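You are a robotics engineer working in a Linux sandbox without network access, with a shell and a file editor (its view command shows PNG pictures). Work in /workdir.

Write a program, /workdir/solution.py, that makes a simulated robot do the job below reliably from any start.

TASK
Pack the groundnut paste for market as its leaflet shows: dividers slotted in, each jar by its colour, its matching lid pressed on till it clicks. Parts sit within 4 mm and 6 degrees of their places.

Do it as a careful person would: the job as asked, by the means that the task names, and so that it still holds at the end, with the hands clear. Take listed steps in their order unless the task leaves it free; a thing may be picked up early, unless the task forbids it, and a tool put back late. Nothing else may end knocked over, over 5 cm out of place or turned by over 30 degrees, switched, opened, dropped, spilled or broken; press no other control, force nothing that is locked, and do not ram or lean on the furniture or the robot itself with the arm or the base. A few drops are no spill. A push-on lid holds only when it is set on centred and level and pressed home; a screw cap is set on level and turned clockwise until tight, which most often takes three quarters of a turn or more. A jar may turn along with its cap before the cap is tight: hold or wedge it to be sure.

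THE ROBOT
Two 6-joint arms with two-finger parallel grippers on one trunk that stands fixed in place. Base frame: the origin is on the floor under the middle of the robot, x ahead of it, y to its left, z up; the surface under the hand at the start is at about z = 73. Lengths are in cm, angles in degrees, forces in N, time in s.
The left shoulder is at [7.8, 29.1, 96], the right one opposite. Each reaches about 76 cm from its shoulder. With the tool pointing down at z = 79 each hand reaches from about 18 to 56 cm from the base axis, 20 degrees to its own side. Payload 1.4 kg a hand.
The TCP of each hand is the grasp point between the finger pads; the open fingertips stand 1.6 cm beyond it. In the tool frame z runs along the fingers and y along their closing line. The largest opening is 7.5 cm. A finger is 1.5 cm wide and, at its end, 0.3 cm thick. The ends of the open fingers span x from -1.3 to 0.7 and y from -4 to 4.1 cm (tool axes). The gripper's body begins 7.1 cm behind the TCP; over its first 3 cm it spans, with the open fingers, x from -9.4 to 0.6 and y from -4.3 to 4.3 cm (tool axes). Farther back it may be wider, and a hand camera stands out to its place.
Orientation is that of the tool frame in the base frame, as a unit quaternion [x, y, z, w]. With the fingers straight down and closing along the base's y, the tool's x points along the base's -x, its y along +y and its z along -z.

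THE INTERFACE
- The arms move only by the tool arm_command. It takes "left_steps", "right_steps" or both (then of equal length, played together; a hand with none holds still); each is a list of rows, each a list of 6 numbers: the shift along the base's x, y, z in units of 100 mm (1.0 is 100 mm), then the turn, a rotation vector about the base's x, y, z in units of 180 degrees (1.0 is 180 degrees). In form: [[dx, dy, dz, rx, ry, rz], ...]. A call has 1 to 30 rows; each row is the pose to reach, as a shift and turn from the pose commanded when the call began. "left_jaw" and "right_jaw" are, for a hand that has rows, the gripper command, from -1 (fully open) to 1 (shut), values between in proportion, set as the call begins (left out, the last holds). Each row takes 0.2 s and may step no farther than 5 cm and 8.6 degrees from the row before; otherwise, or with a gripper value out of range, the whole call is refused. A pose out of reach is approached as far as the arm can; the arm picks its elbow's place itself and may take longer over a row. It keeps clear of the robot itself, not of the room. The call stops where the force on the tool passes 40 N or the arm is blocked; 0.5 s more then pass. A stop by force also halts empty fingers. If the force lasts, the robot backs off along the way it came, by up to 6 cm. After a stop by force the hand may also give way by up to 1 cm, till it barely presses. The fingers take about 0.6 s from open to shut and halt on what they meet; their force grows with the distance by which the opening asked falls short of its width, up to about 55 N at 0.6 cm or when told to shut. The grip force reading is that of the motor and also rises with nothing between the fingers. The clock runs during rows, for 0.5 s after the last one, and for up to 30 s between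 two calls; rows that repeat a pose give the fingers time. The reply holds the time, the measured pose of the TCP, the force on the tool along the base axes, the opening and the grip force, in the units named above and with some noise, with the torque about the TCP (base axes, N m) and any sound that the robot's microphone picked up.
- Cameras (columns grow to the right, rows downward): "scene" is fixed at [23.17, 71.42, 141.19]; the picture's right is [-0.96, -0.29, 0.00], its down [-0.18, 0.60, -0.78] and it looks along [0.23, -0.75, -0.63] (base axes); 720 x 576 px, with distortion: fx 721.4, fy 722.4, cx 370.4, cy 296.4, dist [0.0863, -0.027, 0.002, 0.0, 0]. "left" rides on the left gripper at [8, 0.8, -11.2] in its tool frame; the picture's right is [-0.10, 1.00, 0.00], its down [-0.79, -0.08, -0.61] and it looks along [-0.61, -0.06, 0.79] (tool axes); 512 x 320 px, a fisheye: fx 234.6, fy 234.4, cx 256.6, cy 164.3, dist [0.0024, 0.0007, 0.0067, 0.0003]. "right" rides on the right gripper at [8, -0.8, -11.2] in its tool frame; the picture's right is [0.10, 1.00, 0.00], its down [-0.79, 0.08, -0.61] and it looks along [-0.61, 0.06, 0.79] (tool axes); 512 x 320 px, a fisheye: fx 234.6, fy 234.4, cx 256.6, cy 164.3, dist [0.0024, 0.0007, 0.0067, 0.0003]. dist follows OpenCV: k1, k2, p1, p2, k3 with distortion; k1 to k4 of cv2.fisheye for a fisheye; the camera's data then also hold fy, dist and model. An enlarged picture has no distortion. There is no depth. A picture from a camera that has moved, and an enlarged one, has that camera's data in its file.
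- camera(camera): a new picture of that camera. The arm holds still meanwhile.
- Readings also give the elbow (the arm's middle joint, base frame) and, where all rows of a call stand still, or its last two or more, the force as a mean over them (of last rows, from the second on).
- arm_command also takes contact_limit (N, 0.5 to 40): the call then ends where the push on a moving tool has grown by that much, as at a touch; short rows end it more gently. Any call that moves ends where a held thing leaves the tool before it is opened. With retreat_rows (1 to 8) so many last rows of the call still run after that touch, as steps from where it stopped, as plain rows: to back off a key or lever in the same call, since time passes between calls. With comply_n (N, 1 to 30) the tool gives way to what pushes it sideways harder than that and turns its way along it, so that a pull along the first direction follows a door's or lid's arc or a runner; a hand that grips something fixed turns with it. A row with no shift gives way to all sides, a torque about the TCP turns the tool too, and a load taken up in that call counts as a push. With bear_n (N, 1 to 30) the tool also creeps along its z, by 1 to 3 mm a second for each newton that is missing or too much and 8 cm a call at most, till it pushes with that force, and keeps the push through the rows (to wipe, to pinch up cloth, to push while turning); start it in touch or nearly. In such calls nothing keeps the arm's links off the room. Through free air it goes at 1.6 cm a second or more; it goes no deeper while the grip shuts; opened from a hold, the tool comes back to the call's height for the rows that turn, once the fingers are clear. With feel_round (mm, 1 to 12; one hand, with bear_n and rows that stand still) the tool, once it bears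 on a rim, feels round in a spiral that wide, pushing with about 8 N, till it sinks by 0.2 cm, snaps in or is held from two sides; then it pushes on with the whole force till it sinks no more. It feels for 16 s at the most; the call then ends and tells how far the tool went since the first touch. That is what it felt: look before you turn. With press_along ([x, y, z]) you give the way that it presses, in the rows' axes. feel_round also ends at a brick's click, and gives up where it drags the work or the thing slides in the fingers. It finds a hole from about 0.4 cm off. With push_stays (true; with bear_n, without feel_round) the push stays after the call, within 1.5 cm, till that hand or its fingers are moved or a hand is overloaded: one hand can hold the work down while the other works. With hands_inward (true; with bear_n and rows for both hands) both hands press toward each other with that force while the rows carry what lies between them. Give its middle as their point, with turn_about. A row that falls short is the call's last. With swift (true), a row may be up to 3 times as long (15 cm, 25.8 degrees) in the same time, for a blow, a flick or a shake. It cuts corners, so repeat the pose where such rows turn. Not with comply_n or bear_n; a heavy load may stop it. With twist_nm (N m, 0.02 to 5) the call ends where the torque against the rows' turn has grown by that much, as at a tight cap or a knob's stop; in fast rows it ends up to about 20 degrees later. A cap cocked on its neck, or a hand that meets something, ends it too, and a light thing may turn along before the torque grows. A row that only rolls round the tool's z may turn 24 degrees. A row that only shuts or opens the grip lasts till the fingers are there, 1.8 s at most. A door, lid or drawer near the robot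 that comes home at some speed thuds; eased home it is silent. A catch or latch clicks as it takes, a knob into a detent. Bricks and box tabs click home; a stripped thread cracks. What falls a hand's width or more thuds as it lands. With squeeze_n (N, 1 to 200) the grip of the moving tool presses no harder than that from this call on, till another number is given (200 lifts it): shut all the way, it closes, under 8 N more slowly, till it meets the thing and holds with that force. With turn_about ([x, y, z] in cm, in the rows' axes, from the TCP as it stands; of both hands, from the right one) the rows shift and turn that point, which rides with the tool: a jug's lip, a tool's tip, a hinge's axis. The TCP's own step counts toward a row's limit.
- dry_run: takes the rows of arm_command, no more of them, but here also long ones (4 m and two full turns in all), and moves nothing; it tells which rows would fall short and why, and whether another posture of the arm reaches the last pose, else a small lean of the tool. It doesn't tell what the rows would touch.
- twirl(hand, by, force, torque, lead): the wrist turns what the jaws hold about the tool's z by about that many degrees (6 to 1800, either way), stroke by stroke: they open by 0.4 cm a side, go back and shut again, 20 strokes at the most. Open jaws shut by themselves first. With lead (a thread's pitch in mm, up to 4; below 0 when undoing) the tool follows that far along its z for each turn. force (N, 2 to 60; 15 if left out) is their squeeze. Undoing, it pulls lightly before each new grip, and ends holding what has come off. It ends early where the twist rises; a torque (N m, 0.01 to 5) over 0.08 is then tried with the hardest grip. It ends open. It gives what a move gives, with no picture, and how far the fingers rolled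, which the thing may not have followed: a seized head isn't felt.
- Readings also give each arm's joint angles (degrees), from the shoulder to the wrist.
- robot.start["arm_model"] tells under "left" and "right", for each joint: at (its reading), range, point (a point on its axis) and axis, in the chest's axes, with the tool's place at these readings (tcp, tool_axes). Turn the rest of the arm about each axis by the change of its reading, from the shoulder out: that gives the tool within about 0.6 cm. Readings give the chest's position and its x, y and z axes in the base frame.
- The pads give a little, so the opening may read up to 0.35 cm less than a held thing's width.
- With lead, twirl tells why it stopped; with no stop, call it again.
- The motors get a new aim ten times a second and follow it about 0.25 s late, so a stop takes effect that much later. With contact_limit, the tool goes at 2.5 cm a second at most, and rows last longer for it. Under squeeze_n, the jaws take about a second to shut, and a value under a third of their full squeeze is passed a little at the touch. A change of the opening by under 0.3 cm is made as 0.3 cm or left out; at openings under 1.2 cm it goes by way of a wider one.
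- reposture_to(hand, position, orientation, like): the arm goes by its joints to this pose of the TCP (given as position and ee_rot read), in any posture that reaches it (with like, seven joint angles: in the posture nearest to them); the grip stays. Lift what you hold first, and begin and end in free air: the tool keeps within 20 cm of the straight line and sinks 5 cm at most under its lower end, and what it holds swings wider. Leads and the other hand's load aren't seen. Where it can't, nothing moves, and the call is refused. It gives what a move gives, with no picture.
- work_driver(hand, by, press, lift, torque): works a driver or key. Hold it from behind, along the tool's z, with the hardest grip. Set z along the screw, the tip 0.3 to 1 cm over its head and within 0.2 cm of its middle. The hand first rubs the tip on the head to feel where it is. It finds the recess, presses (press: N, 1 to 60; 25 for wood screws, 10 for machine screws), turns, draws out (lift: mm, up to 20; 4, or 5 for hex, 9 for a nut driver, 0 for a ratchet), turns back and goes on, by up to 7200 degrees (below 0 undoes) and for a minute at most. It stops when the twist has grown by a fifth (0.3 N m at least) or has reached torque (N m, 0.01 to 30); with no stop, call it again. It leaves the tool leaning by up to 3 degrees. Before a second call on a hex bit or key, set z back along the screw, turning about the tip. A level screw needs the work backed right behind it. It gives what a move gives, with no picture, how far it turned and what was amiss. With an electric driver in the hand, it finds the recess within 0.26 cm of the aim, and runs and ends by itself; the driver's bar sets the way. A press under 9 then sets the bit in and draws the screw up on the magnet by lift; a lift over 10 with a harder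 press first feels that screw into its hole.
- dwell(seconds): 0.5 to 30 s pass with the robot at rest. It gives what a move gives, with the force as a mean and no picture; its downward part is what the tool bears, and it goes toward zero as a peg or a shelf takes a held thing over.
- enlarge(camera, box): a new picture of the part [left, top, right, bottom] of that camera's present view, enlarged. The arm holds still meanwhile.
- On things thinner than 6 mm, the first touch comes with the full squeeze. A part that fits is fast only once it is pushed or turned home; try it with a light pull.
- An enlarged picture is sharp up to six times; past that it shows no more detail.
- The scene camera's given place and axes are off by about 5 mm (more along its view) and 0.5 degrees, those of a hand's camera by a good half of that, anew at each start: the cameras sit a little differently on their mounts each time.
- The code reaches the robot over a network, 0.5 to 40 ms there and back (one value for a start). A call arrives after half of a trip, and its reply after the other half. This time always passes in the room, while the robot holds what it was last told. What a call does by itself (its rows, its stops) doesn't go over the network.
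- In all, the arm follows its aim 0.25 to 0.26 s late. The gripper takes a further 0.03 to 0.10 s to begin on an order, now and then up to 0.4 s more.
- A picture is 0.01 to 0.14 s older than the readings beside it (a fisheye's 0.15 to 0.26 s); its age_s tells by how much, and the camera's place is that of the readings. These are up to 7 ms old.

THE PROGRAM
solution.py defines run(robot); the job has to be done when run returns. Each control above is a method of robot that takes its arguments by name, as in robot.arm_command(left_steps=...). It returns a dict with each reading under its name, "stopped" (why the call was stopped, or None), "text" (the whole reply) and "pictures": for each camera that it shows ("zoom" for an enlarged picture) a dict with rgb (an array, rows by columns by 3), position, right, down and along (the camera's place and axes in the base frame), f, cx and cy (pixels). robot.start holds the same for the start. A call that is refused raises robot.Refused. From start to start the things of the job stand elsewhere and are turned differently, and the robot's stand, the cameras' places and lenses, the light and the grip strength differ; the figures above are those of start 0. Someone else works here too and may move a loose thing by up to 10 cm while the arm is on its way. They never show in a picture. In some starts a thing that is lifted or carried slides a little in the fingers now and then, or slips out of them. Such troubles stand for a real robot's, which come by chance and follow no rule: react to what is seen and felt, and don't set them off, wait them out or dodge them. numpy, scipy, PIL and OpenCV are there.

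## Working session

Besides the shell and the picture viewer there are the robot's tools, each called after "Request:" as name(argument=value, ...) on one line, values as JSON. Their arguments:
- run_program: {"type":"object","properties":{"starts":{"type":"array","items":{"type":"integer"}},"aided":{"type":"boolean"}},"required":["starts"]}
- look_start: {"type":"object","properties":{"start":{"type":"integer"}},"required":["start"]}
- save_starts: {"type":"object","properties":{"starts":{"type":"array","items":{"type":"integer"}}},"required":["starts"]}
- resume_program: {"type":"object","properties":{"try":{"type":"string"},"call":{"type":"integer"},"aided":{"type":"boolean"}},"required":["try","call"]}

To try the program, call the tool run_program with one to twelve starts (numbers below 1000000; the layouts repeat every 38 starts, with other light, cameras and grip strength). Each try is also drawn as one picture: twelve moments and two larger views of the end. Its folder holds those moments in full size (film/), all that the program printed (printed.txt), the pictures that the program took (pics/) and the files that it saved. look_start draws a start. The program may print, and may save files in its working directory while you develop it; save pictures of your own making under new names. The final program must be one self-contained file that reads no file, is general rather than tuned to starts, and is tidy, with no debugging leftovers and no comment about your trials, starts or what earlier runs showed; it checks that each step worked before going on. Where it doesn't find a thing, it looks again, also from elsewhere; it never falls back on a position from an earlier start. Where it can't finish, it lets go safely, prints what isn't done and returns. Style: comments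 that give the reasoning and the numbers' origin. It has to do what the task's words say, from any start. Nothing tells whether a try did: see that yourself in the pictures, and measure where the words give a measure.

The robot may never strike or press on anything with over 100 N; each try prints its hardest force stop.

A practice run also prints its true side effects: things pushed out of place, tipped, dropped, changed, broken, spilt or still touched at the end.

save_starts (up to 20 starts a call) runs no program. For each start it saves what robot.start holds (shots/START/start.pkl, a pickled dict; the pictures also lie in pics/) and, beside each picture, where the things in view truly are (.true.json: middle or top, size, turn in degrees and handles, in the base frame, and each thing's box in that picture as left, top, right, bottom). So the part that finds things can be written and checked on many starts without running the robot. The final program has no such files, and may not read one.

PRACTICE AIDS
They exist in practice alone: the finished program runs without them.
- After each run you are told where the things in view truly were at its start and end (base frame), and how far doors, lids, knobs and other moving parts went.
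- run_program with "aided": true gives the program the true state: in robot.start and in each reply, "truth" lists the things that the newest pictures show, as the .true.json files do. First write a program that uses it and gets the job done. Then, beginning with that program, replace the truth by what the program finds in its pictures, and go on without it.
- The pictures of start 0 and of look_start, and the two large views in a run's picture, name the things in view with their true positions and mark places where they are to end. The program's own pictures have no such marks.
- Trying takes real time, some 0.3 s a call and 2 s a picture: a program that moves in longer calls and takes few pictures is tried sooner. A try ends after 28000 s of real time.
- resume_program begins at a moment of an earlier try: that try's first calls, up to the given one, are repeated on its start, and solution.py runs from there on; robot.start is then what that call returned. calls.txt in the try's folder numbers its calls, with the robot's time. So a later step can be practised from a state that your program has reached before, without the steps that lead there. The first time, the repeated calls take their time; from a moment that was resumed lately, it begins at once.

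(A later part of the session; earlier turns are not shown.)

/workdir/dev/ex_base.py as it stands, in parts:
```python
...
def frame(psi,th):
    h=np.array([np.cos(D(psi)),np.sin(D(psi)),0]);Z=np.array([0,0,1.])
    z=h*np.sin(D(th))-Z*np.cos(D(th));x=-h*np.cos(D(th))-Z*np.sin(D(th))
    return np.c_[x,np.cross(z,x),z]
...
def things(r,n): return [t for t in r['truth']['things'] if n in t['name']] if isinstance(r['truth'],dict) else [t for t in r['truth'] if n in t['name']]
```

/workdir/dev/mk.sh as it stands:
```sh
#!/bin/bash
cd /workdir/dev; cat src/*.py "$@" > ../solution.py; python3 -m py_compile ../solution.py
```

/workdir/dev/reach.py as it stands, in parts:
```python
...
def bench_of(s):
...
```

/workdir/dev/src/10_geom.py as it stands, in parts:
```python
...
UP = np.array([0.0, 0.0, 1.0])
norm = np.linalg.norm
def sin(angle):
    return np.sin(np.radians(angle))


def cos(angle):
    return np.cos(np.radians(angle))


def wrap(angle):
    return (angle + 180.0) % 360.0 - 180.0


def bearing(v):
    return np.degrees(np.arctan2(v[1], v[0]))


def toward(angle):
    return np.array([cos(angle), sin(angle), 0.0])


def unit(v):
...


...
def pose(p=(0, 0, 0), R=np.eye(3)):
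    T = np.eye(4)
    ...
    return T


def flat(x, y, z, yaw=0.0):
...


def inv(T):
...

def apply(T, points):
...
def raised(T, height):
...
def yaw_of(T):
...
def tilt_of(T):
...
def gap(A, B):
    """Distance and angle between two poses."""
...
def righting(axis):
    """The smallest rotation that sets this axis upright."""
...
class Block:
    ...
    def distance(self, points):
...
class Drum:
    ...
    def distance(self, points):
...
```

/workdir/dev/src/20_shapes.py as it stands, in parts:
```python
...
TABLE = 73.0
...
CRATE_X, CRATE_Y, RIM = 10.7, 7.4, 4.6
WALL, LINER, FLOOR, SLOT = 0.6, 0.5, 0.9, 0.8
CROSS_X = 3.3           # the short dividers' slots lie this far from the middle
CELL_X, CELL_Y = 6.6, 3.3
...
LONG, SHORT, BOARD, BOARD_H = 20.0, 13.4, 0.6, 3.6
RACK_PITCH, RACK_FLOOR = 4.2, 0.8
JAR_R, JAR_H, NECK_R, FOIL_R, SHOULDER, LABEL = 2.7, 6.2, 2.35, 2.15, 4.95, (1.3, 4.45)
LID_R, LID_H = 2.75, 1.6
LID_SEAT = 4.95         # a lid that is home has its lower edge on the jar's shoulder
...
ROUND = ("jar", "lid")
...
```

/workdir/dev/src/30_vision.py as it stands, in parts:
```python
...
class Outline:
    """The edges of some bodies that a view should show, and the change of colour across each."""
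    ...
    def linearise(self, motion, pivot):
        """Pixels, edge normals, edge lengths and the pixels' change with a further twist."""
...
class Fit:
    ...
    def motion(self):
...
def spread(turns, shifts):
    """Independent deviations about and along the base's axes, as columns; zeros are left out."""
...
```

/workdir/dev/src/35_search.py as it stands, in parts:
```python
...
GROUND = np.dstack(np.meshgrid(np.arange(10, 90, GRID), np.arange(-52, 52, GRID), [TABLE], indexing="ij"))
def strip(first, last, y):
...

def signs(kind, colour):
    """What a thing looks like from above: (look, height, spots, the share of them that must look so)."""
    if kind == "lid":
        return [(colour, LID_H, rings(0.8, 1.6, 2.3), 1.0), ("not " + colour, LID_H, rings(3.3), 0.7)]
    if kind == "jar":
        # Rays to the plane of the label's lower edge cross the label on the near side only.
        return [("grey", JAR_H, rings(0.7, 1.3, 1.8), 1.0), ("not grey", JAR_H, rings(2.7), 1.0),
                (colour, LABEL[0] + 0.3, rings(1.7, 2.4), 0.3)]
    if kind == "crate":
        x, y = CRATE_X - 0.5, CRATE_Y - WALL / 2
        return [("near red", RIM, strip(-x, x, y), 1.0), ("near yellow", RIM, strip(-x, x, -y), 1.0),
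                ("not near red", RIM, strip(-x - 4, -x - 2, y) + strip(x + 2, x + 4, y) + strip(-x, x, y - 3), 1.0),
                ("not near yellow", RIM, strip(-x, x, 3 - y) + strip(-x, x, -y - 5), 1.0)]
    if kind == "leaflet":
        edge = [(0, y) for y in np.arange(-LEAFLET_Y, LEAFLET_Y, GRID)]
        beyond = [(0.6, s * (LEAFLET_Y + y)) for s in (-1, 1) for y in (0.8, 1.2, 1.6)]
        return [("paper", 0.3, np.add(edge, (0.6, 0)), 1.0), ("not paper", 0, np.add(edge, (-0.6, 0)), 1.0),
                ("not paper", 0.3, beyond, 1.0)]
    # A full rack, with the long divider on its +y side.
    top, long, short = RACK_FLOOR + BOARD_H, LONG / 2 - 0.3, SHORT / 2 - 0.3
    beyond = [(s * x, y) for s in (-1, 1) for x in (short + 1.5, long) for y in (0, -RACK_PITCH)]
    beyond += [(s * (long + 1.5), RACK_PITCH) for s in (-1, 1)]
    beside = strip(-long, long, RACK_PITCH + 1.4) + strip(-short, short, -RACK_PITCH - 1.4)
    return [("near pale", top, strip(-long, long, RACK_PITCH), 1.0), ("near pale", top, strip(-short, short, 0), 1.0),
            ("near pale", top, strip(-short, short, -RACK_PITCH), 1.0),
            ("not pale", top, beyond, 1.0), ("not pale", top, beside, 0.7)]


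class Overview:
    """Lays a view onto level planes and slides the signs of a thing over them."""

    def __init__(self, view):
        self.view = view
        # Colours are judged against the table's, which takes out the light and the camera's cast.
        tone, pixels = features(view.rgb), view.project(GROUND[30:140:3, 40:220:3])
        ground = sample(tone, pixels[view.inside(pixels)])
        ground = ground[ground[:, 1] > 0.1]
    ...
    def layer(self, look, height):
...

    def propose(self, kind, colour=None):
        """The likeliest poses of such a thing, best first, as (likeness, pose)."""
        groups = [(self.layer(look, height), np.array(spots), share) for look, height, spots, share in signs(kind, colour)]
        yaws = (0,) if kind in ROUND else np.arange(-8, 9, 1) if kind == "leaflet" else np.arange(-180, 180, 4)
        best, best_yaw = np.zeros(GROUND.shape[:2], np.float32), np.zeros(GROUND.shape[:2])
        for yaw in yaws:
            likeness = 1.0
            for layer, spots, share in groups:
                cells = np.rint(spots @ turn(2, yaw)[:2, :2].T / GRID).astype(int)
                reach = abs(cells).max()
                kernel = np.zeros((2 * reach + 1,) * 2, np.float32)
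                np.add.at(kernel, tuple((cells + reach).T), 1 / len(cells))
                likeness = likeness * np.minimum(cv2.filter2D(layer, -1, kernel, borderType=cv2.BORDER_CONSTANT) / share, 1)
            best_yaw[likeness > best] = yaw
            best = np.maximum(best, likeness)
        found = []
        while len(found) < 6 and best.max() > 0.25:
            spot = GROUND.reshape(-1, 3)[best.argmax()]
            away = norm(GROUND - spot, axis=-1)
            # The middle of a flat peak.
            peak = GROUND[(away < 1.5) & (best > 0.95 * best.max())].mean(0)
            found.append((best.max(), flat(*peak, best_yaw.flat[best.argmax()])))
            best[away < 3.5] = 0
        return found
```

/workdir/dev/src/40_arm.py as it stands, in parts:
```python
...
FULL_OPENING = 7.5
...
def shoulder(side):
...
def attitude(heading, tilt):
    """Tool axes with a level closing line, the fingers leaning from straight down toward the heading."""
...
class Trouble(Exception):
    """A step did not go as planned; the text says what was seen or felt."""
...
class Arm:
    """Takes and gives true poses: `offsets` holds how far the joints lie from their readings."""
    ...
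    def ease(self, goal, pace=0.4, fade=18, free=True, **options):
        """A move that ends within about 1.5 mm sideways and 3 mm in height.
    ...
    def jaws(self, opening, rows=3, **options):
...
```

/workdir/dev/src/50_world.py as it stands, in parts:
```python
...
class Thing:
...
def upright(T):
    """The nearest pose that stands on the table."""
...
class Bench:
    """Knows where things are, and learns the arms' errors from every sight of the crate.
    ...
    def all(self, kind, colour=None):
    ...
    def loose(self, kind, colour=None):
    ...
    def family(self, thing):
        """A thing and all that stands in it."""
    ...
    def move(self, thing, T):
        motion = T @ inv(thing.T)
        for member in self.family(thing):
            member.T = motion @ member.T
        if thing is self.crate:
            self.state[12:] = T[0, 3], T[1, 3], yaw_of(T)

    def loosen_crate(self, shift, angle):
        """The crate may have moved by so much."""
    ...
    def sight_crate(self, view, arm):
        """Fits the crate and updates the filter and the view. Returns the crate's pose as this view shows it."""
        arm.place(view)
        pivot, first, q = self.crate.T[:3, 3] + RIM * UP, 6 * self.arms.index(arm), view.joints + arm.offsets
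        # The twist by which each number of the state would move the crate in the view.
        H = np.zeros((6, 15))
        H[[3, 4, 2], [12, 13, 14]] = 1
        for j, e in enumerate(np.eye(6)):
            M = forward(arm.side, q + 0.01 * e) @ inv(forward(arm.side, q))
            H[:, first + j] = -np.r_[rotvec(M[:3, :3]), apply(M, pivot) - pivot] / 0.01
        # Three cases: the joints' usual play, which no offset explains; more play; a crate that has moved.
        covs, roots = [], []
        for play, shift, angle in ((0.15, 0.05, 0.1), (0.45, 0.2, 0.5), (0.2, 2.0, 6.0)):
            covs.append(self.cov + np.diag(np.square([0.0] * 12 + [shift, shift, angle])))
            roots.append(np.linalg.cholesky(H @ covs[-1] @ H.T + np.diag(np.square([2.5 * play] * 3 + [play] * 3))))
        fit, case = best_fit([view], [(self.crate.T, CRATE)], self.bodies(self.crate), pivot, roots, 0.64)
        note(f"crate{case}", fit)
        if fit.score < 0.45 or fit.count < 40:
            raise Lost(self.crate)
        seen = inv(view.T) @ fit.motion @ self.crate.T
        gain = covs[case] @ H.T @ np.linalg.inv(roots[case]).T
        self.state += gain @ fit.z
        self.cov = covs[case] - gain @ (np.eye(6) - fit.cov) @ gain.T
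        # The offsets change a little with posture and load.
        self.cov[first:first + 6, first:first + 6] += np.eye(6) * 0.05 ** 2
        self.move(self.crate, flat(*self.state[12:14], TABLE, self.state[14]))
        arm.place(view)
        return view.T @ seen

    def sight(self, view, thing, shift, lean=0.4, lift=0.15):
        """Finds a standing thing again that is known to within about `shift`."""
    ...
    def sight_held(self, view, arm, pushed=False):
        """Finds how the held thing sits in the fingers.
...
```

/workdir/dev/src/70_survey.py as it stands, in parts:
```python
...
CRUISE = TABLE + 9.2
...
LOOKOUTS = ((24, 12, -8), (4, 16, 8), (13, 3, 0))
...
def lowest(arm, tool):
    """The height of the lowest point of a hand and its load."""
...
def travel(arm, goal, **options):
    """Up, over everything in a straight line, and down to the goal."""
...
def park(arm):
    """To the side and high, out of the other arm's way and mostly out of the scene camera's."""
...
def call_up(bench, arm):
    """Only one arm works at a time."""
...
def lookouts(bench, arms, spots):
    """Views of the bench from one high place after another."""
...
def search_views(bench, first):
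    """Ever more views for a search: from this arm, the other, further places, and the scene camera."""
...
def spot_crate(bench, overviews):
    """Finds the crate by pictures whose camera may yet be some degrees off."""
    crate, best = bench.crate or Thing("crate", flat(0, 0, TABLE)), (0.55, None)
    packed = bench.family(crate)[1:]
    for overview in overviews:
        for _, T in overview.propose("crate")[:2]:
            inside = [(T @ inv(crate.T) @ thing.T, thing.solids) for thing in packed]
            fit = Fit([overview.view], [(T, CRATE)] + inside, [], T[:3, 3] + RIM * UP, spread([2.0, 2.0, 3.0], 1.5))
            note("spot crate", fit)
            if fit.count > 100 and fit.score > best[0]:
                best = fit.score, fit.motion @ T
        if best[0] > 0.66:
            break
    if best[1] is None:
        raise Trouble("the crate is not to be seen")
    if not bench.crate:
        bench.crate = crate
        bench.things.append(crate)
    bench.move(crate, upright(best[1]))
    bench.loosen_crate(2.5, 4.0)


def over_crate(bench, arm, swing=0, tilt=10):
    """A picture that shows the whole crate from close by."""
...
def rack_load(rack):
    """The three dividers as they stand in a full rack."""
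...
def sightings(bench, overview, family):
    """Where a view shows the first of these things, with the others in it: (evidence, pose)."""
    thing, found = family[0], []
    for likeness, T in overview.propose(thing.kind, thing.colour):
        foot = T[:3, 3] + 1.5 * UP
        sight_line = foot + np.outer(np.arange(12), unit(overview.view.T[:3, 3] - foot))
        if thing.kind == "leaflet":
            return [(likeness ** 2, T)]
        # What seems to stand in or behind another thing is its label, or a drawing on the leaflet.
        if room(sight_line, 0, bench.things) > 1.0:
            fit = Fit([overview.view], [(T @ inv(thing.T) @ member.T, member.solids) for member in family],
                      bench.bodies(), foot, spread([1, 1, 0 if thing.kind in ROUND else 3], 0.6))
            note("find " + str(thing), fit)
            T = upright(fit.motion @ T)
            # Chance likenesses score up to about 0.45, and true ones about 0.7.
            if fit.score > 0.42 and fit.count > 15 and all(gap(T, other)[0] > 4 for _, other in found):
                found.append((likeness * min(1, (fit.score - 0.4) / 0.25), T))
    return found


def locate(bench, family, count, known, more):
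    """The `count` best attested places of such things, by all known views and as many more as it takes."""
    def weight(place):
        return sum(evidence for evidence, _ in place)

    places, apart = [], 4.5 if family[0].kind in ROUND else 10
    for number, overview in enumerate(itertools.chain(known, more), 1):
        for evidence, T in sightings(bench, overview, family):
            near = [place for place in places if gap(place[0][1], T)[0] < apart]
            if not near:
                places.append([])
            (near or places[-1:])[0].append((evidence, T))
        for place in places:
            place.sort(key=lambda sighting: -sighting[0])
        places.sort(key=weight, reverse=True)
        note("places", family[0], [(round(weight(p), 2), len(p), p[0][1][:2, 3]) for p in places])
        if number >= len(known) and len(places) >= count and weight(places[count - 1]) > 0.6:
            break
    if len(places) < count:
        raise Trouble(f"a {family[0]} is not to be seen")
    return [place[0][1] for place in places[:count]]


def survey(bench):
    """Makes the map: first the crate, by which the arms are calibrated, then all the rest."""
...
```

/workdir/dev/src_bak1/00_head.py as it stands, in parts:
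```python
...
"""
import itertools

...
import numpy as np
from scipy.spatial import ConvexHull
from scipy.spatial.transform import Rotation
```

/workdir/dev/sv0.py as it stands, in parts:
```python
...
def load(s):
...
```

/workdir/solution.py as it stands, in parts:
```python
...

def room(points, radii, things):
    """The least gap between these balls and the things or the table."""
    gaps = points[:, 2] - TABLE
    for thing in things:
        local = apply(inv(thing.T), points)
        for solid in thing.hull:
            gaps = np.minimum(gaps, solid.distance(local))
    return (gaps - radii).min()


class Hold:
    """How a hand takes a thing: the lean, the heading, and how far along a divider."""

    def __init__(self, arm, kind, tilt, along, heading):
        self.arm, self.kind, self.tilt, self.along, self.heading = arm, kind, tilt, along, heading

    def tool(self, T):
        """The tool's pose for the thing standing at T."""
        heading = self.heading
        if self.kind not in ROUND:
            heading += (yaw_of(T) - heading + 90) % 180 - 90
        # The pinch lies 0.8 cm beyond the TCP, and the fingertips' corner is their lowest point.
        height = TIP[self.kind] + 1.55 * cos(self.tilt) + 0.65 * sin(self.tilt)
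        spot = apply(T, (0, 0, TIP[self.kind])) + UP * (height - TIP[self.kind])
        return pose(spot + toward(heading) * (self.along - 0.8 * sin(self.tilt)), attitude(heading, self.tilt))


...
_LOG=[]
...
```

```bash
cd /workdir/dev; python3 - <<'EOF'
p='src/70_survey.py';s=open(p).read()
s=s.replace("return sum(evidence for evidence, _ in place)","return sum(evidence ** 2 for evidence, _ in place)")
s=s.replace("return [(likeness ** 2, T)]","return [(likeness, T)]")
s=s.replace("room(sight_line, 0, bench.things) > 1.0","room(sight_line, 0, bench.things) > 0.5")
s=s.replace("weight(places[count - 1]) > 0.6","weight(places[count - 1]) > 0.5")
s=s.replace("    bench.move(crate, upright(best[1]))\n","    bench.put_crate(upright(best[1]))\n")
s=s.replace("overview.propose(thing.kind, thing.colour)","overview.propose(family)").replace('overview.propose("crate")','overview.propose([crate])')
s+='''

def find_again(bench, thing, arm):
    """A thing has been moved or dropped. Those like it can't be told from it, so all are sought."""
    if thing is bench.crate:
        spot_crate(bench, search_views(bench, arm))
        bench.sight_crate(over_crate(bench, arm), arm)
        return
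    thing = thing.carrier or thing
    sought, everything = bench.loose(thing.kind, thing.colour), bench.things
    families = [bench.family(other) for other in sought]
    bench.things = [other for other in everything if not any(other in family for family in families)]
    try:
        views = search_views(bench, arm)
        places = locate(bench, families[0], len(sought), list(itertools.islice(views, len(LOOKOUTS))), views)
    finally:
        bench.things = everything
    for other, T in zip(sought, places):
        bench.move(other, T)
'''
open(p,'w').write(s)

p='src/35_search.py';s=open(p).read()
s=s.replace('''def signs(kind, colour):
    """What a thing looks like from above: (look, height, spots, the share of them that must look so)."""
''','''def signs(thing, *load):
    """What a thing looks like from above: (look, height, spots, the share of them that must look so)."""
    kind, colour = thing.kind, thing.colour
''')
a=s.index("    # A full rack");b=s.index("class Overview")
s=s[:a]+'''    # A rack shows by the top edges of the dividers in it.
    top, edges, beside = RACK_FLOOR + BOARD_H, [], []
    for divider in load:
        half, y = LENGTH[divider.kind] / 2 - 0.3, (inv(thing.T) @ divider.T)[1, 3]
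        edges.append(("near pale", top, strip(-half, half, y), 1.0))
        beside += strip(-half, half, y + 1.4) + strip(-half, half, y - 1.4)
        edges.append(("not pale", top, [(s * (half + x), y) for s in (-1, 1) for x in (1.5, 3.0)], 0.7))
    return edges + [("not pale", top, beside, 0.45)]


'''+s[b:]
s=s.replace('''    def propose(self, kind, colour=None):
        """The likeliest poses of such a thing, best first, as (likeness, pose)."""
        groups = [(self.layer(look, height), np.array(spots), share) for look, height, spots, share in signs(kind, colour)]
''','''    def propose(self, family):
        """The likeliest poses of the first of these things, best first, as (likeness, pose)."""
        kind = family[0].kind
        groups = [(self.layer(look, height), np.array(spots), share) for look, height, spots, share in signs(*family)]
''')
open(p,'w').write(s)

p='src/20_shapes.py';s=open(p).read()
s=s.replace('''RACK_PITCH, RACK_FLOOR''','''LENGTH = {"long": LONG, "short": SHORT}
RACK_PITCH, RACK_FLOOR''',1)
open(p,'w').write(s)

p='src/50_world.py';s=open(p).read()
s=s.replace('''        if thing is self.crate:
            self.state[12:] = T[0, 3], T[1, 3], yaw_of(T)

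''','''
    def put_crate(self, T):
        self.move(self.crate, T)
        self.state[12:] = T[0, 3], T[1, 3], yaw_of(T)

''')
s=s.replace('''        """Fits the crate and updates the filter and the view. Returns the crate's pose as this view shows it."""
        arm.place(view)
''','''        """Fits the crate, updates the filter and the view, and leaves the crate as this view shows it."""
        arm.place(view)
        self.move(self.crate, flat(*self.state[12:14], TABLE, self.state[14]))
''')
s=s.replace('''        self.move(self.crate, flat(*self.state[12:14], TABLE, self.state[14]))
        arm.place(view)
        return view.T @ seen
''','''        arm.place(view)
        self.move(self.crate, view.T @ seen)
''')
open(p,'w').write(s)
EOF
cat > src/60_plan.py <<'EOF'


# ---------------------------------------------------------------------------
# Choosing grasps
# ---------------------------------------------------------------------------

# Per kind: the height of the fingertips over its foot, its width there, and the
# openings to take it and to let it go in the crate.
TIP = {"long": 1.6, "short": 1.6, "jar": 3.9, "lid": 0.35}
WIDTH = {"long": BOARD, "short": BOARD, "jar": 2 * JAR_R, "lid": 2 * LID_R}
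TAKE = {"long": 3.6, "short": 3.6, "jar": FULL_OPENING, "lid": FULL_OPENING}
LEAVE = {"long": 1.8, "short": 1.8, "jar": 6.1, "lid": 6.2}
# Where along a divider it may be taken; a short one has the long one under its middle.
ALONG = {"long": (0.0, -5.0, -7.0), "short": (-2.6,), "jar": (0.0,), "lid": (0.0,)}
# A lean adds reach, but lowers the camera behind the fingers toward the table.
TILTS = (5, 12, 19, 26, 32, 37, 41, 45, 49, 53, 57, 61, 65)
RELAY_COST = 3.0


def hand_points(opening):
    """Balls that cover a hand, in tool axes: centres and radii. The first 72 are the fingers."""
    levels = np.array([(1.55, -0.4, 0.25), (0.6, -1.3, 0.45), (-0.35, -2.2, 0.6), (-1.3, -3.1, 0.8),
                       (-3.3, -5.6, 1.6), (-5.3, -8.0, 2.4)])
    balls = [(x, s * (opening / 2 + y), z, 0.1 if z > -2 else 0.4) for s in (-1, 1) for z, back, thick in levels
             for x in (0.65, (0.65 + back) / 2, back) for y in (0, thick)]
    balls += [(x, y, z, 0.6) for x in (0.9, -4.2, -9.4) for y in (-6.4, -3.2, 0, 3.2, 6.4) for z in (-6.4, -10)]
    balls += [(4, 0, -11.5, 1.2), (8.2, -0.8, -11.5, 2.0), (8.2, 0.8, -11.5, 2.0), (-4.4, 0, -15, 4.0)]
    return np.array(balls)[:, :3], np.array(balls)[:, 3]


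def room(points, radii, things):
    """The least gap between these balls and the things or the table."""
    gaps = points[:, 2] - TABLE
    for thing in things:
        local = apply(inv(thing.T), points)
        for solid in thing.hull:
            gaps = np.minimum(gaps, solid.distance(local))
    return (gaps - radii).min()


class Hold:
    """How a hand has a thing at one place. A carry keeps the arm, the lean and the place along a divider."""

    def __init__(self, kind, key, heading):
        self.kind, self.key, self.heading, self.cost = kind, key, heading, np.inf
        self.arm, self.tilt, self.along = key

    def tool(self, T):
        """The tool's pose for the thing standing at T."""
        heading = self.heading
        if self.kind not in ROUND:
            heading += (yaw_of(T) - heading + 90) % 180 - 90
        # The pinch lies 0.8 cm beyond the TCP, and the fingertips' corner is their lowest point.
        spot = apply(T, UP * TIP[self.kind]) + UP * (1.55 * cos(self.tilt) + 0.65 * sin(self.tilt))
        return pose(spot + toward(heading) * (self.along - 0.8 * sin(self.tilt)), attitude(heading, self.tilt))


def best_holds(bench, thing, T, opening, keys=None):
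    """For each arm, lean and place along the thing, the cheapest hold of it at T."""
    points, radii = hand_points(opening)
    others = [other for other in bench.things if other is not thing and norm(other.T[:2, 3] - T[:2, 3]) < 45]
    itself, best = Thing(thing.kind, T, thing.colour), {}
    sides = np.r_[bench.zone[:, 1], T[1, 3]]
    for key in keys or itertools.product(bench.arms, TILTS, ALONG[thing.kind]):
        arm, tilt, along = key
        outward = bearing(T[:3, 3] - shoulder(arm.side))
        headings = outward + np.arange(-90, 91, 10) if thing.kind in ROUND else yaw_of(T) + np.array([0, 180])
        ranked = []
        for heading in headings:
            hold = Hold(thing.kind, key, heading)
            tool = hold.tool(T)
            slack = min(arm.slack(tool), arm.slack(raised(tool, 7)))
            if slack > 0:
                strain = abs(tilt - 15) / 25 + abs(wrap(heading - outward)) / 120 + max(0, 15 - slack) / 6
                ranked.append((strain + abs(along) / 15, hold, tool))
        for strain, hold, tool in sorted(ranked, key=lambda entry: entry[0]):
            if key in best and strain >= best[key].cost:
                break
            placed = apply(tool, points)
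            free = min(room(placed[:72], radii[:72], others) + 0.3, room(placed[72:], radii[72:], others + [itself]))
            # The neighbours' things, which the map lacks, stand as little as 4.5 cm beyond the job's outermost.
            trespass = max((placed[:, 1] + radii).max() - sides.max(), sides.min() - (placed[:, 1] - radii).min())
            hold.cost = strain + 3 * max(0, 0.6 - free) + 0.6 * max(0, trespass - 4)
            if free > 0.1 and (key not in best or hold.cost < best[key].cost):
                best[key] = hold
    return best


def cheapest(takes, leaves):
    """The best carry between two places, as (cost, hold to take, hold to leave)."""
    pairs = [(takes[key].cost + leaves[key].cost, takes[key], leaves[key]) for key in takes if key in leaves]
    return min(pairs, key=lambda pair: pair[0], default=(np.inf, None, None))


def free_spots(bench, thing):
    """Places among the job's things with room to set a thing down, the handiest for both arms first."""
    fence = ConvexHull(bench.zone).equations
    others, spots = [other for other in bench.things if other is not thing], []
    for p in sorted(GROUND[::5, ::5].reshape(-1, 3), key=lambda p: norm(p[:2] - (42, 0))):
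        if (fence @ (*p[:2], 1)).max() < 0 and all(norm(p - spot) > 5 for spot in spots):
            # The table itself is 6 cm from this point, so the test fails on things alone.
            if min(room(np.array([p + z * UP]), -20, [other]) for other in others for z in (1,)) > 0 \
                    and min(solid.distance(apply(inv(other.T), [p + UP]))[0] for other in others for solid in other.hull) > 5.2:
                spots.append(p)
                yield flat(*p)


def relay(bench, thing, takes, leaves):
    """The best spot on the table at which to change the hold: (cost, hold to take, hold to leave, spot)."""
    ways = [(np.inf, None, None, None)]
    for spot in itertools.islice(free_spots(bench, thing), 12):
        halfway = best_holds(bench, thing, spot, FULL_OPENING)
        cost, first, second = cheapest(takes, halfway)
        ways.append((cost + (cheapest(halfway, leaves)[0] if leaves else 0), first, second, spot))
        if sum(way[0] < np.inf for way in ways) == 4:
            break
    return min(ways, key=lambda way: way[0])
EOF
python3 - <<'EOF'
p='/workdir/dev/src/60_plan.py';s=open(p).read()
a=s.index("def room(");b=s.index("class Hold")
s=s[:a]+'''def distance(points, things):
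    """How far each point lies from the nearest of the things."""
    gaps = np.full(len(points), np.inf)
    for thing in things:
        local = apply(inv(thing.T), points)
        for solid in thing.hull:
            gaps = np.minimum(gaps, solid.distance(local))
    return gaps


def room(points, radii, things):
    """The least gap between these balls and the things or the table."""
    return (np.minimum(distance(points, things), points[:, 2] - TABLE) - radii).min()


'''+s[b:]
a=s.index("def free_spots(");b=s.index("def relay(")
s=s[:a]+'''def free_spots(bench, thing):
    """Places among the job's things with room to set a jar or lid down, the handiest for both arms first."""
    points, fence = GROUND[::4, ::4].reshape(-1, 3), ConvexHull(bench.zone).equations
    points = points[((points[:, :2] @ fence[:, :2].T + fence[:, 2]).max(1) < 0)
                    & (distance(points + UP, [other for other in bench.things if other is not thing]) > JAR_R + 2.2)]
    while len(points):
        spot = points[norm(points[:, :2] - (42, 0), axis=1).argmin()]
        points = points[norm(points - spot, axis=1) > 5]
        yield flat(*spot)


'''+s[b:]
open(p,'w').write(s)
p='/workdir/dev/src/70_survey.py';s=open(p).read()
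s=s.replace("room(sight_line, 0, bench.things) > 0.5","distance(sight_line, bench.things).min() > 0.5")
open(p,'w').write(s)
EOF
cat > src/80_skills.py <<'EOF'


# ---------------------------------------------------------------------------
# Taking and setting down
# ---------------------------------------------------------------------------

# Boards get the full squeeze in any case; 35 N holds a jar and does not dent a lid.
SQUEEZE = {"long": 200, "short": 200, "jar": 35, "lid": 35}
TOP = RIM - FLOOR       # the crate's rim over its floor


def height_of(thing):
    return thing.hull[0].corners[:, 2].max()


def holds(arm, kind):
    """Whether the fingers are shut on such a thing; the pads give by up to 0.35 cm."""
    return abs(arm.opening - WIDTH[kind] + 0.1) < 0.35


def take(bench, thing, hold):
    arm = hold.arm
    over = height_of(thing) - TIP[thing.kind]
    call_up(bench, arm)
    travel(arm, raised(hold.tool(thing.T), over + 4), opening=TAKE[thing.kind])
    view = arm.look()
    bench.sight(view, thing.carrier or thing, 1.0)
    # The map is a centimetre or two off, too much to thread the fingers between things.
    for other in bench.things:
        if other is not thing and other.kind in ROUND and other.seat is None and gap(other.T, thing.T)[0] < 14:
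            with contextlib.suppress(Lost):
                bench.sight(view, other, 0.8)
    hold = best_holds(bench, thing, thing.T, TAKE[thing.kind], [hold.key]).get(hold.key)
    if not hold:
        raise Trouble(f"the {thing} needs another hold")
    if gap(arm.aim, raised(hold.tool(thing.T), over + 4))[1] > 15:
        travel(arm, raised(hold.tool(thing.T), over + 4))
    arm.ease(raised(hold.tool(thing.T), over + 0.9), pace=0.8, fade=12)
    bench.sight(arm.look(), thing, 0.3)
    for _ in range(3):
        arm.ease(hold.tool(thing.T))
        bench.sight(arm.look(), thing, 0.2)
        miss = hold.tool(thing.T)[:3, 3] - arm.tool[:3, 3]
        note("take miss", miss)
        if norm(miss[:2]) < 0.35 and abs(miss[2]) < 0.3:
            break
        arm.unsure += 1
    arm.jaws(0, rows=7, squeeze_n=SQUEEZE[thing.kind])
    note("grip", arm.opening)
    if not holds(arm, thing.kind):
        raise Trouble(f"the fingers closed to {arm.opening} cm on the {thing}")
    # The pads centre the thing between them and set it square to themselves.
    grip = inv(arm.tool) @ thing.T
    up = unit(grip[:3, 2] * [1, 0, 1])
    across = np.array([0.0, 1.0 if grip[1, 1] > 0 else -1.0, 0.0])
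    arm.held, arm.grip, arm.hold = thing, pose(grip[:3, 3] * [1, 0, 1], np.c_[np.cross(across, up), across, up]), hold
    thing.carrier = thing.seat = None
    arm.unsure += 1
    arm.ease(raised(arm.tool, 2.2), fade=8)
    bench.sight_held(arm.look(), arm)


def let_go(arm, opening):
    """Opens the fingers and draws them up clear of the thing."""
    thing = arm.held
    arm.jaws(opening)
    arm.held = None
    arm.ease(raised(arm.tool, height_of(thing) - TIP[thing.kind] + 1.2), pace=0.6, fade=4, free=False)


def tool_for(hold, T):
    """The tool's pose that puts the held thing at T, however it has come to sit in the fingers."""
    grip = hold.arm.grip
    turned = T[:3, :3].T @ hold.tool(T)[:3, :3] @ grip[:3, :3]
    if hold.kind in ROUND:
        return T @ pose(R=righting(turned[:, 2]) @ turned) @ inv(grip)
    return T @ flat(0, 0, 0, 0 if turned[0, 0] > 0 else 180) @ inv(grip)


def misfit(thing, T):
    """Where the two ends of a thing's foot lie from their places, in the frame of its place T."""
    ends = np.outer([-0.5, 0.5], [LENGTH.get(thing.kind, 0), 0, 0])
    found = apply(inv(T) @ thing.T, ends)
    return found[np.argsort(found[:, 0])] - ends


def set_down(bench, hold, spot):
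    """Stands the held thing on the table."""
    arm, thing = hold.arm, hold.arm.held
    travel(arm, tool_for(hold, raised(spot, 2.5)))
    bench.sight_held(arm.look(), arm)
    arm.ease(tool_for(hold, raised(spot, 1.0)), fade=12)
    # The table's height is known to about 4 mm, and the soft arm only leans on it.
    arm.ease(tool_for(hold, raised(spot, -0.5)), pace=0.15, fade=6, free=False)
    thing.T = upright(arm.tool @ arm.grip)
    let_go(arm, TAKE[thing.kind])


class Setting:
    """Steers the held thing to its seat in the crate, or onto the jar under that seat."""

    def __init__(self, bench, hold, seat, jar=None):
        self.bench, self.hold, self.seat, self.jar = bench, hold, seat, jar
        self.arm, self.thing = hold.arm, hold.arm.held

    @property
    def place(self):
        if self.jar:
            return pose(apply(self.jar.T, LID_SEAT * UP), self.bench.crate.T[:3, :3])
        return self.bench.crate.T @ self.seat

    @property
    def misfit(self):
        return misfit(self.thing, self.place)

    @property
    def height(self):
        return self.misfit[:, 2].max()

    def tool(self, height, aside=(0, 0)):
        return tool_for(self.hold, self.place @ pose((*aside, height)))

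    def look(self, pushed=False):
        if pushed:
            self.bench.loosen_crate(0.15, 0.5)
        view = self.arm.look()
        self.bench.sight_crate(view, self.arm)
        self.bench.sight_held(view, self.arm, pushed)
        if self.jar and not pushed:
            self.bench.sight(view, self.jar, 0.15, lean=0, lift=0)
        note("   misfit", self.misfit.ravel(), round(tilt_of(inv(self.place) @ self.thing.T), 1))

    def arrive(self, height):
        travel(self.arm, self.tool(max(height, CRUISE - self.place[2, 3])))
        self.look()
        self.lower(height, pace=0.8)

    def lower(self, height, aside=(0, 0), free=True, **options):
        self.arm.ease(self.tool(height, aside), free=free, **options)
        self.look(pushed=not free)

    def bear(self, steps, swing=1.0):
        """Rows through (height, sideways shift, downward force)."""
        self.arm.bear([(self.tool(height, aside), force) for height, aside, force in steps], self.arm.grip[:3, 3], swing)

    def finish(self):
        """Lets go, and looks how the thing has come to stand."""
        self.thing.carrier, self.thing.seat = self.bench.crate, self.seat
        let_go(self.arm, LEAVE[self.thing.kind])
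        view = self.arm.look()
        self.bench.sight_crate(view, self.arm)
        self.bench.sight(view, self.thing, 0.2, lean=0.5)
        note("DONE", self.thing, misfit(self.thing, self.bench.crate.T @ self.seat).ravel(), self.arm.reply["clock"])


def slot_in(setting):
    """A divider has 1 mm of play, about as much as the arm's scatter, so it may take some tries.

    Sliding it about on the rim would only drag the light crate along: after a
    miss it is lifted, and aimed a little away from the end that stood on the rim.
    """
    setting.arrive(TOP + 1.0)
    aside = np.zeros(2)
    for _ in range(14):
        forces = np.r_[[-1.5] * 4, np.linspace(-1.5, 2.8, 14), [2.8] * 4]
        setting.bear([(TOP, aside, force) for force in forces])
        setting.look(pushed=True)
        heights = setting.misfit[:, 2]
        if heights.max() < TOP - 0.35:
            break
        if abs(heights[1] - heights[0]) > 0.3:
            aside[0] = 0.6 * aside[0] - 0.08 * np.sign(heights[1] - heights[0])
        setting.arm.ease(setting.tool(TOP + 0.9), pace=0.5, fade=4, free=False)
        setting.lower(TOP + 0.9, fade=14)
    else:
        raise Trouble(f"the {setting.thing} does not enter its slots")
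    # Halfway down the notches have to meet; leaning on one side of the slots or another lets them.
    for aside in ((0, 0), (0.2, 0.2), (-0.2, -0.2), (0.2, -0.2), (-0.2, 0.2), (0, 0)):
        heights = np.r_[np.linspace(setting.height + 0.4 * any(aside), 0, 14), [0] * 8]
        setting.bear([(height, aside, force) for height, force in zip(heights, np.linspace(0, 4, 22))])
        setting.look(pushed=True)
        if setting.height < 0.22:
            break
    else:
        raise Trouble(f"the {setting.thing} sticks {setting.height:.1f} cm over the floor")
    setting.bear([(0, (0, 0), force) for force in np.linspace(4, 0.5, 6)])
    setting.finish()


def stand_in(setting):
    """A jar has 3 mm of play each way in its cell."""
    setting.arrive(7.0)
    for _ in range(5):
        setting.lower(TOP + 0.7)
        setting.lower(TOP - 1.2, pace=0.15, fade=6, free=False)
        if setting.height < TOP - 0.6:
            break
    else:
        raise Trouble(f"the {setting.thing} does not enter its cell")
    setting.lower(-0.1, fade=12, free=False)
    if setting.height > 0.5:
        raise Trouble(f"the {setting.thing} sticks {setting.height:.1f} cm over the floor")
    setting.finish()


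def cap(setting):
    """Sets the lid on, presses ever harder until it snaps, and slides the jar back to the middle of its cell."""
    arm, neck = setting.arm, JAR_H - LID_SEAT
    setting.arrive(neck + 1.5)
    for _ in range(5):
        setting.lower(neck + 0.7)
        setting.lower(0.15, pace=0.1, fade=6, free=False)
        if setting.height < 0.6 and tilt_of(setting.thing.T) < 5:
            break
    else:
        raise Trouble(f"the {setting.thing} does not go on its jar")
    snaps, force = arm.snaps, 0
    while arm.snaps == snaps and force < 30:
        setting.bear([(0.1, (0, 0), force + min(5, step)) for step in range(1, 11)], swing=0.6)
        force += 5
        note("press", force, arm.reply[arm.name + "_wrist_force"])
    setting.bear([(0, (0, 0), step) for step in np.linspace(force, 0, 14)], swing=0.6)
    if arm.snaps == snaps:
        raise Trouble(f"the {setting.thing} does not snap under {force} N")
    jar, setting.jar = setting.jar, None
    aside = np.zeros(2)
    for _ in range(4):
        setting.lower(0, aside, free=False, fade=12)
        if norm(setting.misfit[0, :2]) < 0.2:
            break
        aside -= 0.7 * setting.misfit[0, :2]
    setting.finish()
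    jar.T = setting.thing.T @ pose(-LID_SEAT * UP)
EOF
cat > src/90_job.py <<'EOF'


# ---------------------------------------------------------------------------
# The job
# ---------------------------------------------------------------------------

# The leaflet's steps: what goes in, and its seats in the crate's frame.
STEPS = [("long", None, [flat(0, 0, FLOOR)]), ("short", None, [flat(x, 0, FLOOR, 90) for x in (-CROSS_X, CROSS_X)])] + [
    (kind, colour, [flat(x, y, z) for x in (-CELL_X, 0, CELL_X)])
    for kind, z in (("jar", FLOOR), ("lid", FLOOR + LID_SEAT)) for colour, y in (("red", CELL_Y), ("yellow", -CELL_Y))]


def choose(bench, things, seats):
    """Pairs things with seats so that all carries are easy, and gives the one to begin with: (thing, hold, seat)."""
    kind = things[0].kind
    takes = [best_holds(bench, thing, thing.T, TAKE[kind]) for thing in things]
    leaves = [best_holds(bench, things[0], bench.crate.T @ seat, LEAVE[kind]) for seat in seats]
    if not all(takes):
        raise Trouble(f"a {things[0]} is out of reach")
    if not all(leaves):
        raise Trouble(f"the place of a {things[0]} is out of reach")
    costs = np.array([[cheapest(one, other)[0] for other in leaves] for one in takes])
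    easiest = [[min(hold.cost for hold in holds.values()) for holds in group] for group in (takes, leaves)]
    detours = np.add.outer(*easiest) + RELAY_COST if kind in ROUND else np.full_like(costs, 100)
    pairs = zip(*linear_sum_assignment(np.minimum(costs, detours)))
    # The far seats come first, as the hand would otherwise have to reach over full ones.
    i, j = max(pairs, key=lambda pair: (bench.crate.T @ seats[pair[1]])[0, 3] + easiest[1][pair[1]])
    hold = cheapest(takes[i], leaves[j])[1]
    if kind in ROUND and costs[i, j] > detours[i, j]:
        hold = relay(bench, things[i], takes[i], leaves[j])[1] or hold
    if not hold:
        raise Trouble(f"no hold of the {things[i]} reaches its place")
    note("PLAN", things[i], things[i].T[:2, 3], seats[j][:2, 3], hold.arm.name, hold.tilt, hold.along, round(hold.heading), costs[i, j].round(1))
    return things[i], hold, seats[j]


def advance(bench, kind, colour, seats):
    """One carry: to a seat, or to the table if the hold has to change on the way."""
    arm = next((arm for arm in bench.arms if arm.held), None)
    if not arm:
        thing, hold, seat = choose(bench, bench.loose(kind, colour), seats)
        take(bench, thing, hold)
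        arm, seats = hold.arm, [seat]
    thing, key = arm.held, arm.hold.key
    for seat in seats:
        hold = best_holds(bench, thing, bench.crate.T @ seat, LEAVE[kind], [key]).get(key)
        if hold and kind == "lid":
            return cap(Setting(bench, hold, seat, min(bench.all("jar"), key=lambda jar: gap(jar.seat, seat)[0])))
        if hold:
            return (stand_in if kind == "jar" else slot_in)(Setting(bench, hold, seat))
    leaves = best_holds(bench, thing, bench.crate.T @ seats[0], LEAVE[kind])
    _, _, hold, spot = relay(bench, thing, {key: arm.hold}, leaves)
    if not hold:
        raise Trouble(f"there is no room to set the {thing} down")
    note("RELAY", spot[:2, 3])
    set_down(bench, hold, spot)


def recover(bench, trouble):
    """Gets the hands clear again, and brings the map up to date."""
    lost = getattr(trouble, "thing", None)
    for arm in bench.arms:
        if lowest(arm, arm.tool) < CRUISE:
            if arm.held and not holds(arm, arm.held.kind):
                lost, arm.held = arm.held, None
            if not arm.held:
                arm.jaws(min(FULL_OPENING, arm.opening + 1.2))
            arm.ease(raised(arm.tool, CRUISE - lowest(arm, arm.tool)), pace=0.6, fade=4, free=False)
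    bench.loosen_crate(0.5, 2.0)
    if lost and lost.seat is None:
        find_again(bench, lost, min(bench.arms, key=lambda arm: (not arm.held, norm(lost.T[:3, 3] - shoulder(arm.side)))))


def pack(bench, kind, colour, seats):
    """One step of the leaflet. Each trouble is reported, and the step goes on from what is then seen."""
    troubles = 0
    for _ in range(8 * len(seats) + 4):
        taken = [thing.seat for thing in bench.all(kind, colour)]
        left = [seat for seat in seats if not any(seat is other for other in taken)]
        if not left:
            return
        try:
            advance(bench, kind, colour, left)
        except Trouble as trouble:
            print(f"Trouble: {trouble}.")
            note("trouble", trouble)
            troubles += 1
            if troubles > 5:
                break
            recover(bench, trouble)
    raise Trouble(f"a {bench.all(kind, colour)[0]} could not be packed")


def run(robot):
    bench = Bench(robot)
    try:
        survey(bench)
        for step in STEPS:
            pack(bench, *step)
        print("The crate is packed.")
    except (Trouble, robot.Refused) as trouble:
        print(f"Not finished: {trouble}.")
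    for arm in bench.arms:
        park(arm)
EOF
python3 - <<'EOF'
p='/workdir/dev/src/00_head.py';s=open(p).read()
s=s.replace("import itertools","import contextlib\nimport itertools").replace("from scipy.spatial import ConvexHull","from scipy.optimize import linear_sum_assignment\nfrom scipy.spatial import ConvexHull")
open(p,'w').write(s)
EOF
cp dbg.py dbg_old.py; cat > dbg.py <<'EOF'

# ---- development only
np.set_printoptions(precision=2,suppress=True,linewidth=200)
import pickle,sys,time,traceback
_N=[0];_LOG=[];_B=[];_OUT=open('log.txt','w');_T0=time.time()
def _overlay(view,bodies,others):
    im=np.clip(view.rgb[:,:,::-1],0,255).astype('uint8').copy()
    o=Outline(view,bodies,others)
    if len(o.points):
        px,n,l,_=o.linearise(np.eye(4),np.zeros(3))
        for p,nn,ll,c in zip(px,n,l,o.coloured):
            t=np.array([-nn[1],nn[0]])*min(ll*.15,2)
            cv2.line(im,tuple(((p-t)*16).astype(int)),tuple(((p+t)*16).astype(int)),(0,255,0) if c else (255,255,0),1,16,4)
    return im
def log(*a): print(*a,file=_OUT,flush=True)
_print=print
def print(*a,**k):
    _print(*a,**k)
    if 'file' not in k: _print('PRINT',*a,file=_OUT,flush=True)
def note(*a):
    if len(a)>1 and isinstance(a[1],Fit):
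        f=a[1]
        if a[0].startswith('find'): return
        _N[0]+=1
        log(f'    [{_N[0]}] {a[0]} score {f.score:.2f} n {f.count} z {norm(f.z):.1f}',f.spread@f.z)
        im=_overlay(f.views[0],[(f.motion@T,s) for T,s in f.bodies],f.others)
        cv2.putText(im,f'{_N[0]} {a[0]} {f.score:.2f}',(3,14),0,.5,(0,255,0),1)
        cv2.imwrite(f'f{_N[0]:04d}.jpg',im,[1,80])
    elif a[0]=='calibrated': log('calibrated',a[1].name,a[1].offsets,a[2].state[12:],'mount',(inv(a[1].given_mount)@a[1].mount)[:3,3])
    elif a[0]=='map':
        log('map',' '.join(f'{t}({t.T[0,3]:.0f},{t.T[1,3]:.0f})' for t in a[1].things));snap(a[1])
    elif a[0]=='places': _B[1:]=[a]
    elif a[0]=='trouble':
        tb=traceback.extract_tb(a[1].__traceback__);log('TROUBLE',a[1],[(x.name,x.lineno) for x in tb][-4:],'call',_B[0].robot.n)
    elif a[0]=='PLAN': log(*a,'call',_B[0].robot.n);snap(_B[0])
    else: log(' ',*a)
_locate=locate
def locate(*a):
    try: return _locate(*a)
    finally: log('  places',*_B[-1][1:])
_play=Arm.play
def _p(self,path,opening=None,**o):
    try:_play(self,path,opening,**o)
    finally:
        r=self.reply;t=r['text']
        _LOG.append((self.side,self.rest.copy(),self.joints.copy(),r[self.name+'_wrist_force'],r[self.name+'_ft_torque'],r['clock'],len(path),bool(self.held)))
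        snd=[l for l in t.split('\n') if 'heard' in l.lower()]
        if snd or r['stopped']: log('  SOUND/STOP',snd,r['stopped'],r['clock'],'call',self.robot.n)
Arm.play=_p
class Proxy:
    def __init__(s,r): s.r=r;s.n=0;s.start=r.start;s.Refused=r.Refused;s.truth=None
    def __getattr__(s,k):
        f=getattr(s.r,k)
        def g(**a):
            s.n+=1;r=f(**a);s.truth=r.get('truth') or s.truth;return r
        return g
_init=Bench.__init__
def _i(self,robot): _init(self,robot);_B[:1]=[self]
Bench.__init__=_i
def snap(b):
    T=b.things;ix=lambda t:None if t is None else T.index(t)
    seats=[s for st in STEPS for s in st[2]]
    d=dict(n=b.robot.n,state=b.state,cov=b.cov,zone=b.zone,things=[(t.kind,t.T,t.colour,ix(t.carrier),next((i for i,s in enumerate(seats) if s is t.seat),None)) for t in T],
      arms=[(a.rest,a.unsure,a.mount,a.given_mount,ix(a.held),a.grip,a.hold and (a.hold.kind,a.hold.tilt,a.hold.along,a.hold.heading)) for a in b.arms])
    pickle.dump(d,open(f's{b.robot.n}.pkl','wb'))
def unsnap(robot,path):
    d=pickle.load(open(path,'rb'));st=robot.start;seats=[s for x in STEPS for s in x[2]]
    pic=dict(position=(0,0,0),right=(1,0,0),down=(0,1,0),along=(0,0,1),f=1,cx=0,cy=0,rgb=np.zeros((4,4,3)))
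    robot.start=dict(st,pictures=dict(left=pic,right=pic));b=Bench(robot);b.state[:]=d['state'];b.cov=d['cov'];b.zone=d['zone'];robot.n=d['n']
    b.things=[Thing(k,T,c) for k,T,c,_,_ in d['things']];b.crate=b.all('crate')[0]
    for t,(_,_,_,c,s) in zip(b.things,d['things']): t.carrier=None if c is None else b.things[c];t.seat=None if s is None else seats[s]
    for a,(a.rest,a.unsure,a.mount,a.given_mount,h,a.grip,ho) in zip(b.arms,d['arms']):
        a.held=None if h is None else b.things[h];a.hold=ho and Hold(ho[0],(a,ho[1],ho[2]),ho[3])
    return b
def judge(robot):
    if not robot.truth: return
    b=_B[0];a=b.arms[1]
    try: list(lookouts(b,[a],[(10,0,0)]))
    except Exception as e: log('judge',e)
    L=robot.truth;L=L['things'] if isinstance(L,dict) else L
    C=[flat(*t['centre'][:2],TABLE,t['yaw']) for t in L if 'crate' in t['name']]
    if not C: return log('JUDGE no crate')
    o='';n=0
    for t in L:
        k=[k for k in('long','short','lid','jar') if k in t['name']]
        if not k or 'rack' in t['name']: continue
        k=k[0];p=apply(inv(C[0]),t['centre'])-UP*{'jar':JAR_H,'lid':LID_H}.get(k,BOARD_H)/2
        e=min((p-s[:3,3] for st in STEPS if st[0]==k for s in st[2]),key=norm)
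        if norm(e)<3: n+=1;o+=f' {k[0]}{norm(e[:2])*10:.0f}/{e[2]*10:.0f}'+('!' if norm(e)>.37 else '')
    log('JUDGE',n,o);park(a)
def guarded(f):
    def run(robot):
        robot=Proxy(robot)
        try: f(robot)
        except Exception as e:
            tb=traceback.extract_tb(e.__traceback__);print('FAILED',repr(e),[(x.name,x.lineno) for x in tb][-5:])
        judge(robot)
        pickle.dump(_LOG,open('log.pkl','wb'));log('END calls',robot.n,'clock',_LOG[-1][5] if _LOG else 0,'real',round(time.time()-_T0),'cpu',round(time.process_time()))
    return run
run=guarded(run)
EOF
./mk.sh dbg.py; cat > sv3b.py <<'EOF'
from sv0 import *
import lib
for s in (49,53,59,62,64,74):
    V,state=load(s);tb=bench_of(s%38);R=tb.all('rack')[0];o=str(s)
    th=Thing('rack',flat(0,0,TABLE));fam=[th]+rack_load(th)
    for t,v in V:
        if t in('left','right'):
            f=Overview(v).propose(fam)[:2];o+=' |'+' '.join(f'{l:.2f}/{gap(T,R.T)[0]:.0f}/{gap(T,R.T)[1]:.0f}' for l,T in f)
    print(o)
EOF
python3 sv3b.py
```

```text
49 |0.99/1/0 0.52/3/176 |0.26/26/84 |0.42/25/96 0.41/33/88 | |1.00/1/0 0.51/4/180 |0.56/24/84 0.42/26/100 |0.79/26/96 0.50/23/84 |0.28/21/4
53 |0.73/2/1 0.44/5/179 | |1.00/1/1 0.54/4/177 |0.93/1/1 0.51/3/177 |0.81/1/1 0.40/4/175 |0.32/19/105 0.25/17/29 |1.00/1/1 0.53/4/177 |1.00/1/1 0.55/5/177
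59 |0.76/2/1 0.59/3/1 | |0.37/4/179 0.30/3/3 | |0.97/2/1 0.65/2/1 | | |
62 |0.78/1/3 0.42/3/175 |0.28/21/111 0.26/17/29 |0.93/0/1 0.49/4/177 |0.42/2/3 0.30/5/5 |0.75/1/1 0.73/20/59 |0.64/22/59 0.57/20/121 |0.98/0/1 0.50/4/177 |0.90/1/3 0.49/4/177
64 |0.31/40/93 0.31/37/61 |0.92/2/1 0.46/5/179 |0.85/1/1 0.44/4/179 |0.82/3/1 0.41/5/5 |0.29/3/179 |0.99/1/1 0.52/3/177 |0.93/1/1 0.48/5/177 |0.71/2/1 0.43/5/177
74 |0.86/2/1 0.50/5/177 | |1.00/1/1 0.53/3/179 | |0.83/2/1 0.52/26/101 |0.28/35/167 |0.99/1/1 0.50/4/175 |0.99/1/1 0.51/5/179
```

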